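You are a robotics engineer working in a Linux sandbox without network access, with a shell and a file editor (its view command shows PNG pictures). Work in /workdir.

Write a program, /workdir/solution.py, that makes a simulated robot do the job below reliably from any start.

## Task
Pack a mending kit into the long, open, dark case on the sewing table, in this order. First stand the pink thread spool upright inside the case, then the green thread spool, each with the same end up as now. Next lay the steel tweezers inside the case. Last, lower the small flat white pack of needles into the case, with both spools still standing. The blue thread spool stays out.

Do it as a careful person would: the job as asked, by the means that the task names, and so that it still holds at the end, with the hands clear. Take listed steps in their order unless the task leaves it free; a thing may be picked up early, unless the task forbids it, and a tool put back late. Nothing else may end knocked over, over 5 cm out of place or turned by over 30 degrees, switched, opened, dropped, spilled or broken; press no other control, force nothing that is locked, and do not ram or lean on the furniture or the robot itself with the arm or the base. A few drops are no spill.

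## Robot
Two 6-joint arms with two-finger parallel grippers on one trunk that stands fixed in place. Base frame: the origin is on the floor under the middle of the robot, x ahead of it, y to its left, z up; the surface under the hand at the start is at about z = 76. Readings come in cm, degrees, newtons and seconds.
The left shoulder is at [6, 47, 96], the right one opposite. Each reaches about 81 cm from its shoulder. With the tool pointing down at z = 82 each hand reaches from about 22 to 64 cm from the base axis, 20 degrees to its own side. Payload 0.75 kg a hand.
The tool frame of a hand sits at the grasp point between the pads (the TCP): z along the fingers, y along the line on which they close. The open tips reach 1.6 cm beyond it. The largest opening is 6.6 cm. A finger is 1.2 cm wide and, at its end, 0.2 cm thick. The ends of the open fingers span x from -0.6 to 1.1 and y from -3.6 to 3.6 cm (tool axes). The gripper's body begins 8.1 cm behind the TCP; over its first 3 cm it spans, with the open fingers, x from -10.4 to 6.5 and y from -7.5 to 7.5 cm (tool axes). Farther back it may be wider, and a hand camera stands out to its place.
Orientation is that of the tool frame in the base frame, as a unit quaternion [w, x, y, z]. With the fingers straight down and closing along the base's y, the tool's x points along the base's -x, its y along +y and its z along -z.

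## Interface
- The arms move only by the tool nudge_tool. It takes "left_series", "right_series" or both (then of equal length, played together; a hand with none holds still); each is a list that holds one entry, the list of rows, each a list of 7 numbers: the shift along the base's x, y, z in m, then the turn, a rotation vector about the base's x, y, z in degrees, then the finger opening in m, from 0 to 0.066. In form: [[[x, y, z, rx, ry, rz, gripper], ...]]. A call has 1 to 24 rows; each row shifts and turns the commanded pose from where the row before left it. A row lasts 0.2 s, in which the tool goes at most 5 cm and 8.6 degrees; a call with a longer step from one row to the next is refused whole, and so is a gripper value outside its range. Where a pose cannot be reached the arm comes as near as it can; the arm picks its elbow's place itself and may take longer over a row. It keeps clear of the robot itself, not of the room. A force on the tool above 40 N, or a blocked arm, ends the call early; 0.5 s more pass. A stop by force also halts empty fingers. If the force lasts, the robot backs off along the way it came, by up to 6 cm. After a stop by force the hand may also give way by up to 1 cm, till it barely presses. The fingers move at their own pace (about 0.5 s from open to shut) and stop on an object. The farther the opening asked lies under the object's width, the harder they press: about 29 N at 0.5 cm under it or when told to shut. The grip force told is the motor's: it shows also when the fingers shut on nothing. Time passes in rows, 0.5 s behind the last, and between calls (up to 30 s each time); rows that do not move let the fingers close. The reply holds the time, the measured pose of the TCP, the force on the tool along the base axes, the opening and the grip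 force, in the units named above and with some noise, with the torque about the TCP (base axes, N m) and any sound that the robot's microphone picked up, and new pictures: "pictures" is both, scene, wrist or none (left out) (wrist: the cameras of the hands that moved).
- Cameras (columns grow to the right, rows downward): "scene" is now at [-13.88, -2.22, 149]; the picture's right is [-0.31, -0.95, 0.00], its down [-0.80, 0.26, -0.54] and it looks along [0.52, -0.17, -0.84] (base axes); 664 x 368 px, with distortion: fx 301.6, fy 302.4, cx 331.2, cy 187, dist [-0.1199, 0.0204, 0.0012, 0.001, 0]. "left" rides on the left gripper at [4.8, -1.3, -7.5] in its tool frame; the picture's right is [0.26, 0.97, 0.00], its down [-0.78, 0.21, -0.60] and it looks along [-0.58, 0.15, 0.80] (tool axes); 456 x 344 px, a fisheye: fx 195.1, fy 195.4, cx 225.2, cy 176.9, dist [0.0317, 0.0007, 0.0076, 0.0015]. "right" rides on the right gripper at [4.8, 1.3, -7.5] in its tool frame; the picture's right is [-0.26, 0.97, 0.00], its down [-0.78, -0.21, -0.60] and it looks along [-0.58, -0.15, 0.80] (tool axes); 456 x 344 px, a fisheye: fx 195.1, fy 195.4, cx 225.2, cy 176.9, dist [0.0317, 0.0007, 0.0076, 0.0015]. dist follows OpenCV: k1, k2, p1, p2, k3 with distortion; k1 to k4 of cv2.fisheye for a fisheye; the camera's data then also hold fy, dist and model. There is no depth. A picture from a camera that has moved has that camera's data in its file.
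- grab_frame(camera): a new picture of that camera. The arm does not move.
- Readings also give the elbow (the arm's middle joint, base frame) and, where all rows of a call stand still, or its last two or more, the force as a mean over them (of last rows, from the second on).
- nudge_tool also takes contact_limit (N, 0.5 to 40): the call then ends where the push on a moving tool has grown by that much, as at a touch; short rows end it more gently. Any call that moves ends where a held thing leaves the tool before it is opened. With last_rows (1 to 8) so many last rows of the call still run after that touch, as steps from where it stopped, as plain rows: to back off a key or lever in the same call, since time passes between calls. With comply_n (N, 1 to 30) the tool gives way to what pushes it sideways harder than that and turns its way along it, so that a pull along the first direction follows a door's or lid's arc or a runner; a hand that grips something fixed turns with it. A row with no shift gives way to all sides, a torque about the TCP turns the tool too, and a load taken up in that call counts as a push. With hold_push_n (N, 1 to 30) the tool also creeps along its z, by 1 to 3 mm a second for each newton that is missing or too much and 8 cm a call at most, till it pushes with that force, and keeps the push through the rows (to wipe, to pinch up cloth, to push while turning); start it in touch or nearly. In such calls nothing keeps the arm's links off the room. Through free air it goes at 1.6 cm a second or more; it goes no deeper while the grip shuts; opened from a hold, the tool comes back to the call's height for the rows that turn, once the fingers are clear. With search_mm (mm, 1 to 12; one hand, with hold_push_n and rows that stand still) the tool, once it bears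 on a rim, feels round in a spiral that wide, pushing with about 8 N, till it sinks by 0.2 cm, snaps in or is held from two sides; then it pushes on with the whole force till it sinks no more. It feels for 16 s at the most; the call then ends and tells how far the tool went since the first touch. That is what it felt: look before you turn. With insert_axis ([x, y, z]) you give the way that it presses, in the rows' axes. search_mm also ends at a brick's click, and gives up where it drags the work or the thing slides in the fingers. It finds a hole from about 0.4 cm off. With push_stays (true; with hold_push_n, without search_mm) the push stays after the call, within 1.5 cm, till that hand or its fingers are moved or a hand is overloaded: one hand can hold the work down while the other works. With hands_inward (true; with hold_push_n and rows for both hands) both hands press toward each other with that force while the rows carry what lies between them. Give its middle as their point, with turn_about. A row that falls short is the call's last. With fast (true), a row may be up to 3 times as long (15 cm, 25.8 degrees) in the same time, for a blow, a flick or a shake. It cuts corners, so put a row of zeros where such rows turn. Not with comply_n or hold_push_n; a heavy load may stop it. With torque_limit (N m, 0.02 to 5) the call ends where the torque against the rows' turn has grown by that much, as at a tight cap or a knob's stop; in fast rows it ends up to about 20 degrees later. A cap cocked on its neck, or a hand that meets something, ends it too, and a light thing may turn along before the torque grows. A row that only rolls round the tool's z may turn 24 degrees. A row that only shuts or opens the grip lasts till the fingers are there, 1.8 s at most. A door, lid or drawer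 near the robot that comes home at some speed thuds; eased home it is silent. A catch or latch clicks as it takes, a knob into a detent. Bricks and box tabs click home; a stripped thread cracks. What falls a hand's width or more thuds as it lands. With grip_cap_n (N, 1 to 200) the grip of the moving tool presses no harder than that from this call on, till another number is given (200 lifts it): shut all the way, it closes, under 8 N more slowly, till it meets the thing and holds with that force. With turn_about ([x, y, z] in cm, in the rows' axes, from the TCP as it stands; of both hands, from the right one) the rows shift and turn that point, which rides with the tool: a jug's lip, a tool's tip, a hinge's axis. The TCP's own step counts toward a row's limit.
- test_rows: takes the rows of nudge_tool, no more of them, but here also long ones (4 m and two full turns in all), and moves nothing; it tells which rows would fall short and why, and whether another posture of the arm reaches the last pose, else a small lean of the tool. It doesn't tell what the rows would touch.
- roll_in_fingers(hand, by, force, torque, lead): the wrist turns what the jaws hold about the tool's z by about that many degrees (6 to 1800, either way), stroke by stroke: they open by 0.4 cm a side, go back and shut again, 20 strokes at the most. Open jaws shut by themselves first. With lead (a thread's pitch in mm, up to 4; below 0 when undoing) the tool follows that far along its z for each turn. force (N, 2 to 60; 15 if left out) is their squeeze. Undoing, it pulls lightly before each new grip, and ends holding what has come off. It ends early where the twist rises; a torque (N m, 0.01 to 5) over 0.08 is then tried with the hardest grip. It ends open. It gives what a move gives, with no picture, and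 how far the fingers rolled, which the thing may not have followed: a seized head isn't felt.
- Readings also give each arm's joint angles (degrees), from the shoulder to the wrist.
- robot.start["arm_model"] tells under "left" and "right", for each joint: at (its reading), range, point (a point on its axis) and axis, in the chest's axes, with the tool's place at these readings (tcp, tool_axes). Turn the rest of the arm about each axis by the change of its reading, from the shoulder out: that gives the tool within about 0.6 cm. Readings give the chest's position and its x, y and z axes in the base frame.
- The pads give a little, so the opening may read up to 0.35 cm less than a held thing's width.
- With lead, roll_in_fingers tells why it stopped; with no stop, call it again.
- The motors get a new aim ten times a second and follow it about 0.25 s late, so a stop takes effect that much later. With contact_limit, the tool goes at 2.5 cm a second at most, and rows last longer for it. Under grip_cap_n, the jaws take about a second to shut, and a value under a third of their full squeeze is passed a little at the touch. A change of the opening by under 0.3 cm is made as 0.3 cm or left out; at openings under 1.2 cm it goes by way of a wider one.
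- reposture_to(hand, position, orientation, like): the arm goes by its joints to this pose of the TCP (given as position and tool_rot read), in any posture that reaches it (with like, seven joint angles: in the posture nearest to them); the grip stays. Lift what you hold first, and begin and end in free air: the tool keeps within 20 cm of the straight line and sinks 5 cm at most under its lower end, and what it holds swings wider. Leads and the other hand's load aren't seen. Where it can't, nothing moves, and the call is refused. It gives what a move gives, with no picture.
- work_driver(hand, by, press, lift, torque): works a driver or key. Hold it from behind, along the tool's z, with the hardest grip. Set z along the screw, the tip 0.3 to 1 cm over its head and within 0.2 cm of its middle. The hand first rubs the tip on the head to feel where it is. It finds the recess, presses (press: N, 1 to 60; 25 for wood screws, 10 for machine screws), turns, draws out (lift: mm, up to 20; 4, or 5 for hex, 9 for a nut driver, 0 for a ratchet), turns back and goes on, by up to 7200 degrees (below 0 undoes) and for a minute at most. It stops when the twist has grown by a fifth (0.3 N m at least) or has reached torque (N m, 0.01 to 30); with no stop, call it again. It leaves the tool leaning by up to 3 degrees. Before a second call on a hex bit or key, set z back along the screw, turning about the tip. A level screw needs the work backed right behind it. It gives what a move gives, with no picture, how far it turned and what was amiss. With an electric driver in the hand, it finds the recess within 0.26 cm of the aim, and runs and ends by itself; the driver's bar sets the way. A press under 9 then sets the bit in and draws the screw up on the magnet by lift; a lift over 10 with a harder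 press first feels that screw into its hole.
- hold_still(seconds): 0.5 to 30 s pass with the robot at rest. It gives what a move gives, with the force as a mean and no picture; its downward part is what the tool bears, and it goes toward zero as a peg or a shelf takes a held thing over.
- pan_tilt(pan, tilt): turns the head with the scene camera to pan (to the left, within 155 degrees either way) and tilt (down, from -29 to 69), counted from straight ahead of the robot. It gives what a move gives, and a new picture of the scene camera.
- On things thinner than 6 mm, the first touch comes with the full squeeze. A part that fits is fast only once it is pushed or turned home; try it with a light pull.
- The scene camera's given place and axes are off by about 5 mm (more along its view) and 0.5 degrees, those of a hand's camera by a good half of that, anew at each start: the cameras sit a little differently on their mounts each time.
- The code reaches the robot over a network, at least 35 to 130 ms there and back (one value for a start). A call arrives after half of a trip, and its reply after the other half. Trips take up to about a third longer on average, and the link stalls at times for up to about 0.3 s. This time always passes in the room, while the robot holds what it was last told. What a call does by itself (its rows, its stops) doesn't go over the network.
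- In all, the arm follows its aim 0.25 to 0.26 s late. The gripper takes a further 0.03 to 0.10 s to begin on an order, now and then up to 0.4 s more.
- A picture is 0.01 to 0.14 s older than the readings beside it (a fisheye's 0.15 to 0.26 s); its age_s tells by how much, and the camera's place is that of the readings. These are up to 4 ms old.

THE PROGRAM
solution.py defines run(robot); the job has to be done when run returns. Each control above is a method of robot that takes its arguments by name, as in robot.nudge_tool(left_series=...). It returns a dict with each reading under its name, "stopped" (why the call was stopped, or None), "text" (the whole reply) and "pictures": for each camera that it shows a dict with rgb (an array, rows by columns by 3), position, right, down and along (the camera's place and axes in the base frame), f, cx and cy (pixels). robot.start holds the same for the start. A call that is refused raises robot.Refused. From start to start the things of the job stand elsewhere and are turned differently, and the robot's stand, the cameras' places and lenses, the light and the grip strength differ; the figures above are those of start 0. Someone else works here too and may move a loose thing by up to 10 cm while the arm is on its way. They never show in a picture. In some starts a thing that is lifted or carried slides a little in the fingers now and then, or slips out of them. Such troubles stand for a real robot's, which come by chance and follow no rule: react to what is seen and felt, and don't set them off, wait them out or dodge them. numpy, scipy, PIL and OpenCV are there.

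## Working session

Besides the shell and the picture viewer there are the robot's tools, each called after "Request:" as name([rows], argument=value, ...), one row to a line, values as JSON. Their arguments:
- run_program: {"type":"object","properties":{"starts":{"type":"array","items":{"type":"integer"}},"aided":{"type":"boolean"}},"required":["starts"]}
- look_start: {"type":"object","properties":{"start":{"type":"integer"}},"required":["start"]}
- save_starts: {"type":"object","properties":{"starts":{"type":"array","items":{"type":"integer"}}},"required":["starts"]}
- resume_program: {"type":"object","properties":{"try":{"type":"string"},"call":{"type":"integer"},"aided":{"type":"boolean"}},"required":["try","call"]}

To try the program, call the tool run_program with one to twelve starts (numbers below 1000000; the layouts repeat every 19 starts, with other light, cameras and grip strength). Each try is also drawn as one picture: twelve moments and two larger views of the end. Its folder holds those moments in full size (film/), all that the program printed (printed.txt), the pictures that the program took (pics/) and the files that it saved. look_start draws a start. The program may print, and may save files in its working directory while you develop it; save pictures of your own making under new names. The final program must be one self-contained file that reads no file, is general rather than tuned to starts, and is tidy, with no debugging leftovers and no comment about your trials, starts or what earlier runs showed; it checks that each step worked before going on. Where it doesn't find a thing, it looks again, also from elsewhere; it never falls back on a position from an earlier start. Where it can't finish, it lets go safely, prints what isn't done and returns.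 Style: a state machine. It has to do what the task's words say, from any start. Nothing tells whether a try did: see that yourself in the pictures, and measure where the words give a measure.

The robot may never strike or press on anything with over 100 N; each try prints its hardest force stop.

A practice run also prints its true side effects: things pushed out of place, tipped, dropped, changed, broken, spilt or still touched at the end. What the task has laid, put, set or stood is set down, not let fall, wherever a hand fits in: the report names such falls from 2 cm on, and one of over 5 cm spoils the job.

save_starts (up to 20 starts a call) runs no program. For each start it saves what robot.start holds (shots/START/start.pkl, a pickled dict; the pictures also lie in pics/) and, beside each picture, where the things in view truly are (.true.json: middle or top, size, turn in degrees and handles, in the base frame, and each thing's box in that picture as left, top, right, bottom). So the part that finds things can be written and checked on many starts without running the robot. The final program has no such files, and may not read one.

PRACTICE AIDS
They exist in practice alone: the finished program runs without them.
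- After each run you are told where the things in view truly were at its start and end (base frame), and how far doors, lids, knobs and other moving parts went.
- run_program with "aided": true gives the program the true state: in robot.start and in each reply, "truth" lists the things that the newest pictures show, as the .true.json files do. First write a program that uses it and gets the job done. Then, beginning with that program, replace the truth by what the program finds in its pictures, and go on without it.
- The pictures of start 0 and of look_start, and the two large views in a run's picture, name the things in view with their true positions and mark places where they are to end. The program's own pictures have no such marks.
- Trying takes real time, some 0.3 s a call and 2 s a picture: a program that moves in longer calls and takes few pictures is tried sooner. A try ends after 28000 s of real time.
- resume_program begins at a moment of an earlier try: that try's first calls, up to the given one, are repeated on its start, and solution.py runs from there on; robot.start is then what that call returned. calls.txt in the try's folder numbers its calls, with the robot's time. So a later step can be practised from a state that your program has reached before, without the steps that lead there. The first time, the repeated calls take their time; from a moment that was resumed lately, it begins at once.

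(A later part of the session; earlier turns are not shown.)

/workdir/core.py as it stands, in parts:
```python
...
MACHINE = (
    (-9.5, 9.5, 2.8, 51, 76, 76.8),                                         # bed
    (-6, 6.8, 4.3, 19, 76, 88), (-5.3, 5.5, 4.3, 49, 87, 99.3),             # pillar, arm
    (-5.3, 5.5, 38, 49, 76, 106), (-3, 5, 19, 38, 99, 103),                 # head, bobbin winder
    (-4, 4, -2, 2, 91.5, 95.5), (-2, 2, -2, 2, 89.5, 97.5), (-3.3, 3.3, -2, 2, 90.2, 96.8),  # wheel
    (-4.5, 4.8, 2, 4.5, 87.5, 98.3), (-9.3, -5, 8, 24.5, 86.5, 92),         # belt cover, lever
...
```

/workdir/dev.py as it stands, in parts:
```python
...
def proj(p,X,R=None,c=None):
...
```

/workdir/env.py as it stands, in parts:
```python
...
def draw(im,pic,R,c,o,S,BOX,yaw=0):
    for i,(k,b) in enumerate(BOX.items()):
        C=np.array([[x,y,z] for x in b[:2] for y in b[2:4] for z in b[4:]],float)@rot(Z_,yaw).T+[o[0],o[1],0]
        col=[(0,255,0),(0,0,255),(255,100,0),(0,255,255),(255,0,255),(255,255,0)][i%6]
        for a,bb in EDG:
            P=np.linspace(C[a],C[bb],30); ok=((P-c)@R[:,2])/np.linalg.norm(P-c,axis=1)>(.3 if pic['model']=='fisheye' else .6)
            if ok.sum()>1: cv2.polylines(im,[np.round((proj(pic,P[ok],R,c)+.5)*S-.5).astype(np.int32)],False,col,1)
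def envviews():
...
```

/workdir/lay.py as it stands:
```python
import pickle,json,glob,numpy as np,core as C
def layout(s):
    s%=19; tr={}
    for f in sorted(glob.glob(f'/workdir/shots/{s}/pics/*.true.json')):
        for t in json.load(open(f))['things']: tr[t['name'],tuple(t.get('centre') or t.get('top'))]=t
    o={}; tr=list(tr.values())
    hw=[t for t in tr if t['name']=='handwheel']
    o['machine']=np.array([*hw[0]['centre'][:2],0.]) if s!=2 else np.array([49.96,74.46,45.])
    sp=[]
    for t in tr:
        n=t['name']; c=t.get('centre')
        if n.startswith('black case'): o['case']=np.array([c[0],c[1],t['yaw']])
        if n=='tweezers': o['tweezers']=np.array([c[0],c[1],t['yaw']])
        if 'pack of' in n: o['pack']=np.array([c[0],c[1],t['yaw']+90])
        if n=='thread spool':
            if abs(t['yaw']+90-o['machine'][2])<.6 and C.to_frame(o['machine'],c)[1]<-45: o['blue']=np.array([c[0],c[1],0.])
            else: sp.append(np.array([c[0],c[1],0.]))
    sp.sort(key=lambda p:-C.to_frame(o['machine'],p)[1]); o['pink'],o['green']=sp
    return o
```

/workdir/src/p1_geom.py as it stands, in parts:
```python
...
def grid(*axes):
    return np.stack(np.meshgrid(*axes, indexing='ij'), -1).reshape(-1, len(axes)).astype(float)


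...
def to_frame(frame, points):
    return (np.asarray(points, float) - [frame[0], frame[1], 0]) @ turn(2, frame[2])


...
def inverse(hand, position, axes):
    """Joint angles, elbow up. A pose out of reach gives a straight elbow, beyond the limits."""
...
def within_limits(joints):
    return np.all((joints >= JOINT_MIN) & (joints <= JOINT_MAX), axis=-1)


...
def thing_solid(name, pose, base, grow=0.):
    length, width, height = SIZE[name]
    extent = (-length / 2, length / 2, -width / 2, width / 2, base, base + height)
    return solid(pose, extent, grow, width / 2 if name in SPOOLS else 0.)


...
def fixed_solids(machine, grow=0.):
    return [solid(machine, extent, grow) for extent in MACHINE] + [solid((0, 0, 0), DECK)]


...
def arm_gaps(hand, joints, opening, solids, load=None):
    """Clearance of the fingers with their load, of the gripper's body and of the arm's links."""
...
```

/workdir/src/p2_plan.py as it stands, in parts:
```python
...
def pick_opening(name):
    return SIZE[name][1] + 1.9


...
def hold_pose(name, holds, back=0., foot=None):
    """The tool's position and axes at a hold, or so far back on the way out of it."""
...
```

```bash
cd /workdir; cat > tdiag.py <<'EOF'
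import sys,numpy as np,core as C
from lay import layout
np.set_printoptions(precision=1,suppress=True,linewidth=170,sign=' ')
for s,name in((2,'pink'),(9,'pink'),(12,'pink'),(13,'pink'),(5,'pink'),(8,'tweezers'),(13,'tweezers')):
    L=layout(s); S=C.fixed_solids(L['machine'],0)+[C.thing_solid('case',L['case'],76)]
    yaws=np.arange(0,360,5) if name=='pink' else L[name][2]+np.array([0,180])
    H=C.grid([L[name][0]],[L[name][1]],[76],yaws,np.arange(-70,76,5),[0],[0],[0])
    print(s,name,C.to_frame(L['machine'],L[name])[:2])
    for h in C.HANDS:
        q=C.inverse(h,*C.hold_pose(name,H)); ok=C.within_limits(q)
        if not ok.any(): continue
        q=q[ok];Hh=H[ok]; G=np.stack([C.arm_gaps(h,q,C.pick_opening(name),[b]) for b in S],1); m=G.min((1,2))
        for k in np.argsort(-m)[:3]: print('  ',h,Hh[k,3:5],'gap %.1f'%m[k],G[k].min(0),G[k].argmin(0),q[k].round())
EOF
python tdiag.py
```

```text
2 pink [ 2.8 -2.5]
   left [285. -15.] gap -0.0 [ 0.1 -0.   1.6] [ 14   8   6] [ 24.  49. -25.  16.  64.  92.]
   left [320. -10.] gap -0.0 [ 1.  -0.   0.8] [ 14   8   6] [ 26.  55. -38.   9.  77.  64.]
   left [325. -10.] gap -0.0 [ 0.7 -0.   0.7] [ 14   5   6] [ 27.  56. -39.   9.  78.  59.]
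9 pink [ 6.7 -4.1]
   left [260. -15.] gap 1.4 [ 1.4  1.5  1.8] [ 12   7   6] [-32.  54. -34.  14.  76.  64.]
   left [265. -10.] gap 1.3 [ 1.3  1.4  1.4] [ 12   8   6] [-30.  53. -33.   9.  75.  62.]
   left [255. -15.] gap 1.3 [ 1.4  1.3  2. ] [ 12   6   6] [-32.  53. -32.  15.  74.  68.]
12 pink [-0.5 -2.1]
   left [ 50.  55.] gap 1.2 [ 2.3  1.2  2.9] [ 14   5  20] [ -48.   46.    1.   59.   71. -134.]
   left [ 75.  50.] gap 1.2 [ 1.2  1.2  4. ] [ 14   5   0] [ -44.   53.  -19.   42.   87. -134.]
   left [ 30.  60.] gap 1.2 [ 1.7  1.2  2.3] [ 14   0  20] [ -49.   41.   16.   81.   60. -142.]
13 pink [-0.6 -3.9]
   left [ 355.   60.] gap 0.2 [ 0.3  0.2  4. ] [ 20   1   0] [ -50.   32.   42.  127.   49. -165.]
   left [270.  -5.] gap 0.2 [ 0.3  0.2  1. ] [ 20   5   6] [-35.  33.   6.   5.  54.  52.]
   left [275.  -5.] gap 0.2 [ 0.5  0.2  1. ] [ 20   5   6] [-35.  33.   6.   5.  55.  47.]
5 pink [-0.1 -4.3]
   left [ 25.  55.] gap 1.6 [ 1.6  1.7  4. ] [ 14   5   0] [ -49.   39.   15.   79.   53. -136.]
   left [ 30.  50.] gap 1.3 [ 1.4  1.3  4. ] [ 20   5   0] [ -48.   39.   11.   69.   53. -129.]
   left [ 20.  55.] gap 1.3 [ 1.4  1.3  4. ] [ 14   5   0] [ -49.   38.   19.   85.   50. -138.]
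8 tweezers [-9.4 -1.9]
   left [-79. -30.] gap 2.9 [ 4.   2.9  4. ] [  0  20   0] [-43.  42.  -2.  18.  76.  28.]
   left [-79. -25.] gap 2.8 [ 4.   2.8  4. ] [ 0  6  0] [-42.  39.   2.  16.  70.  29.]
   left [ 101.   30.] gap 2.5 [ 4.   2.5  4. ] [ 0  5  0] [ -43.   41.   -1.   18.   75. -152.]
13 tweezers [-8.9 -4.6]
   left [-58.  -5.] gap 2.0 [ 3.   2.   2.7] [ 20   6   5] [-42.  28.  20.   2.  47.  15.]
   left [-58. -10.] gap 1.5 [ 2.5  1.5  3.4] [ 20  20   5] [-43.  30.  16.   3.  54.  13.]
   left [ 122.    5.] gap 1.4 [ 3.7  1.4  2.6] [ 20   8   5] [ -42.   27.   22.    2.   46. -165.]
```

```bash
cd /workdir; cat env.py | head -40; python - <<'EOF'
import pickle,numpy as np,cv2
log=pickle.load(open('runs/005_start17/log.pkl','rb'))
ims=[]
for l in log:
    if l[0]=='env':
        im=l[4]['pictures'][l[1]]['rgb'][:,:,::-1].copy(); cv2.putText(im,str(len(ims)),(5,20),0,.7,(0,255,255),2); ims.append(im); print(len(ims)-1,l[1],l[2])
while len(ims)%4: ims.append(ims[0]*0)
cv2.imwrite('v/a.png',cv2.resize(np.vstack([np.hstack(ims[i:i+4]) for i in range(0,len(ims),4)]),None,fx=.8,fy=.8,interpolation=cv2.INTER_AREA))
EOF
```

```text
from trk import *
# station frame: origin under handwheel face centre; boxes (x0,x1,y0,y1,z0,z1)
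BOX={
'bed':(-10,9,4,51,76,77),
'pillar':(-7,7,6.5,19,76,100),
'arm':(-6,6,4.5,48,87,100),
'wheel':(-4.2,4.2,0,4.5,89.3,97.7),
'panel':(0,8,5,18,100,107),
'switch':(12.5,20.5,-9.3,-1.3,76,81.6),
'rod':(0,14,0,2,76,81),
'cones':(24,33,-30,-8.5,86,99),
'pole':(27.5,29.5,-20.3,-18.3,76,130),
'socket':(26,31,-48,-38,76,88),
'table':(-24,45,-54,70,72,76),
}
EDG=[(0,1),(0,2),(0,4),(1,3),(1,5),(2,3),(2,6),(3,7),(4,5),(4,6),(5,7),(6,7)]
def draw(im,pic,R,c,o,S,BOX,yaw=0):
    for i,(k,b) in enumerate(BOX.items()):
        C=np.array([[x,y,z] for x in b[:2] for y in b[2:4] for z in b[4:]],float)@rot(Z_,yaw).T+[o[0],o[1],0]
        col=[(0,255,0),(0,0,255),(255,100,0),(0,255,255),(255,0,255),(255,255,0)][i%6]
        for a,bb in EDG:
            P=np.linspace(C[a],C[bb],30); ok=((P-c)@R[:,2])/np.linalg.norm(P-c,axis=1)>(.3 if pic['model']=='fisheye' else .6)
            if ok.sum()>1: cv2.polylines(im,[np.round((proj(pic,P[ok],R,c)+.5)*S-.5).astype(np.int32)],False,col,1)
def envviews():
    log=pickle.load(open('runs/005_start17/log.pkl','rb')); V=[]
    J={'right':[-0.41,-0.12,0.34,1.2,-0.56,0.17],'left':[0.53,0.15,-0.2,-0.53,0.59,-0.26]}
    for tag,h,p,R,r in log:
        if tag=='env':
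            q=canon(h,r[h+'_joint angles']); a,A=fk(h,q); b,B=fk(h,q+J[h]); Rt=B@A.T@R_of(r[h+'_tool_rot']); pt=r[h+'_position']+b-a
            Rc,c=toolcam(r,h); m=C_[34+(h=='right')]; V.append((r['pictures'][h],Rt@rot(m[3:],1)@Rc,pt+Rt@(c+m[:3])))
        if tag=='scene': pic=r['pictures']['scene']; V.append((pic,camR(pic),pic['position']))
    return V
if __name__=='__main__':
    V=envviews(); print(len(V)); ims=[]
    for i,(pic,R,c) in enumerate(V):
        if pic['model']!='fisheye': continue
        im=pic['rgb'][:270,:,::-1].copy(); cv2.putText(im,str(i),(5,25),0,.8,(0,255,255),2); ims.append(im)
    ims=ims[:12]
    cv2.imwrite('v/a.png',np.vstack([np.hstack(ims[i:i+3]) for i in range(0,12,3)]))
0 right [33 -3 96]
1 right [42  0 96]
2 right [30  8 90]
3 right [ 26  10 100]
4 right [ 38   6 104]
5 right [ 45 -12 100]
6 right [ 45  -5 104]
7 left [ 28  30 112]
8 left [ 40  15 112]
9 left [ 40  10 104]
10 left [ 26  22 100]
11 left [ 27  35 100]
12 left [ 28  50 104]
```

View /workdir/v/a.png

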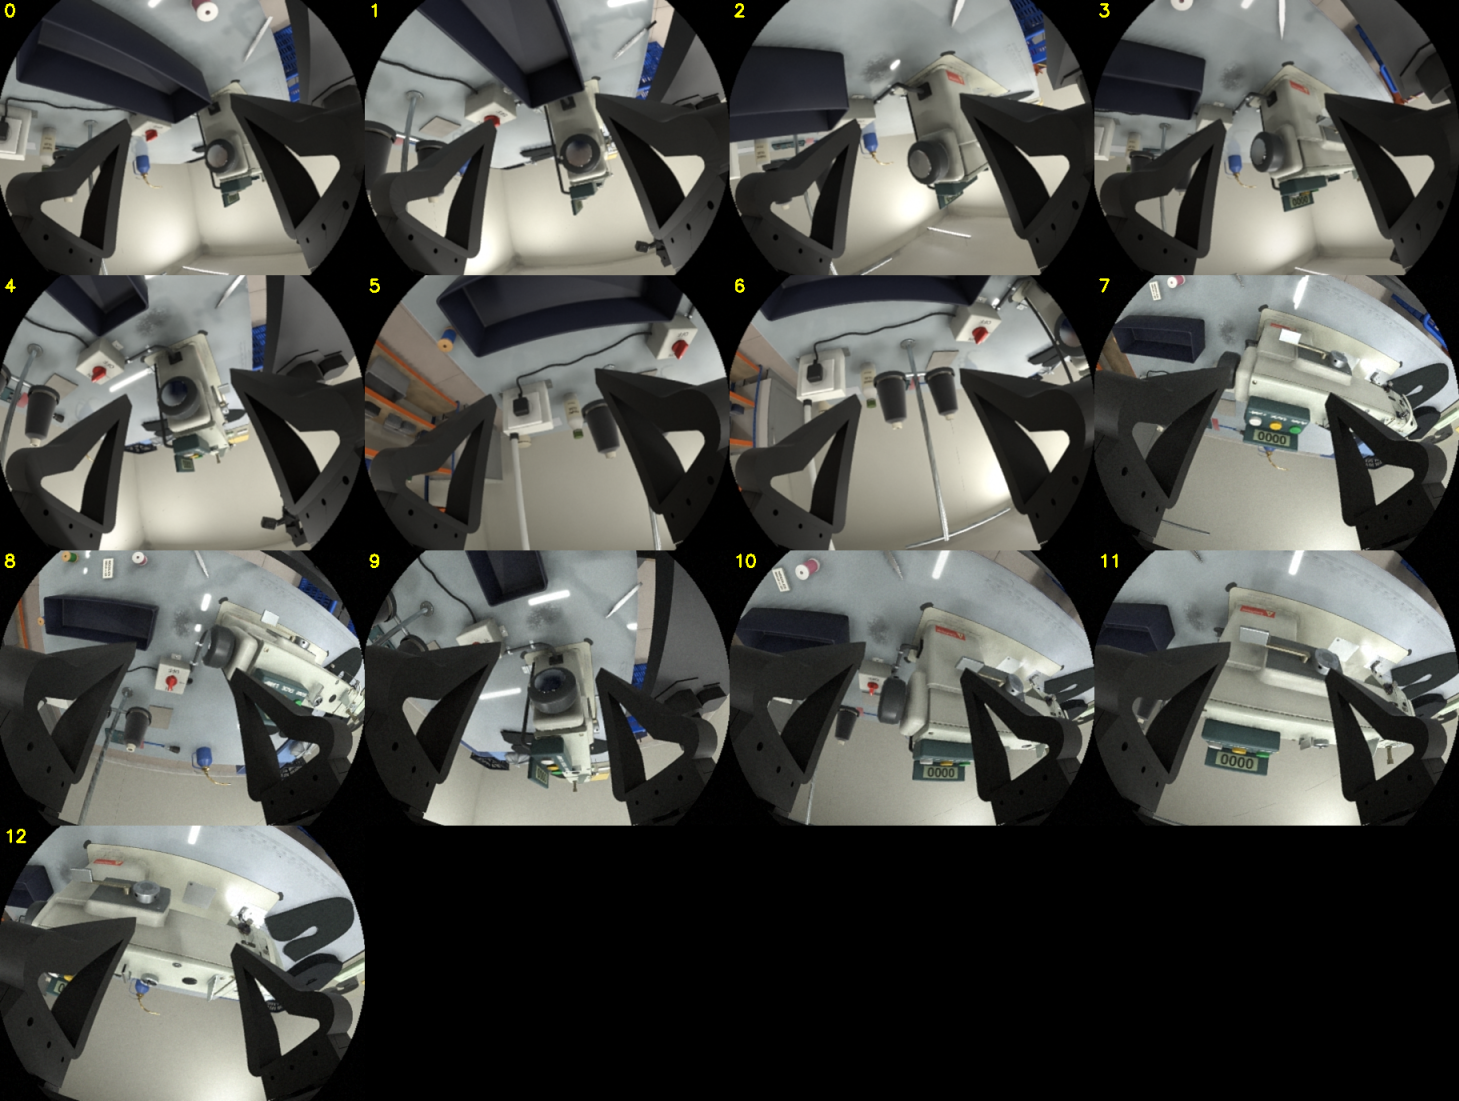

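```bash
cd /workdir; cat > e4.py <<'EOF'
from env import *
import core as C
V=envviews(); V=[v for v in V if v[0]['model']=='fisheye']; ims=[]
o=np.array([43,22.3,0])
for i in (1,2,3,8,9,10):
    pic,R,c=V[i]; S=3
    im=cv2.resize(pic['rgb'][:,:,::-1],None,fx=S,fy=S,interpolation=cv2.INTER_CUBIC); im=(255*(im/255.)**.7).astype(np.uint8)
    a=np.linspace(0,2*np.pi,40)
    def pl(P,col): cv2.polylines(im,[np.round((proj(pic,np.array(P)+o,R,c)+.5)*S-.5).astype(np.int32)],False,col,1)
    for y in(-2,2): pl(np.c_[4*np.cos(a),0*a+y,93.5+4*np.sin(a)],(0,255,0) if y<0 else (0,255,255))
    draw(im,pic,R,c,o,S,{0:C.MACHINE[14],1:C.MACHINE[1],2:C.MACHINE[8]})
    pl(np.linspace([6.3,1.5,99],[6.3,1.5,78],20),(255,0,255))
    u=(proj(pic,o+[1,1,87.5],R,c)*S).astype(int); u=np.clip(u,225,[456*S-225,344*S-225]); ims.append(im[u[1]-225:u[1]+225,u[0]-225:u[0]+225])
cv2.imwrite('v/a.png',np.vstack([np.hstack(ims[:3]),np.hstack(ims[3:])]))
EOF
python e4.py
```

```text
(no output)
```

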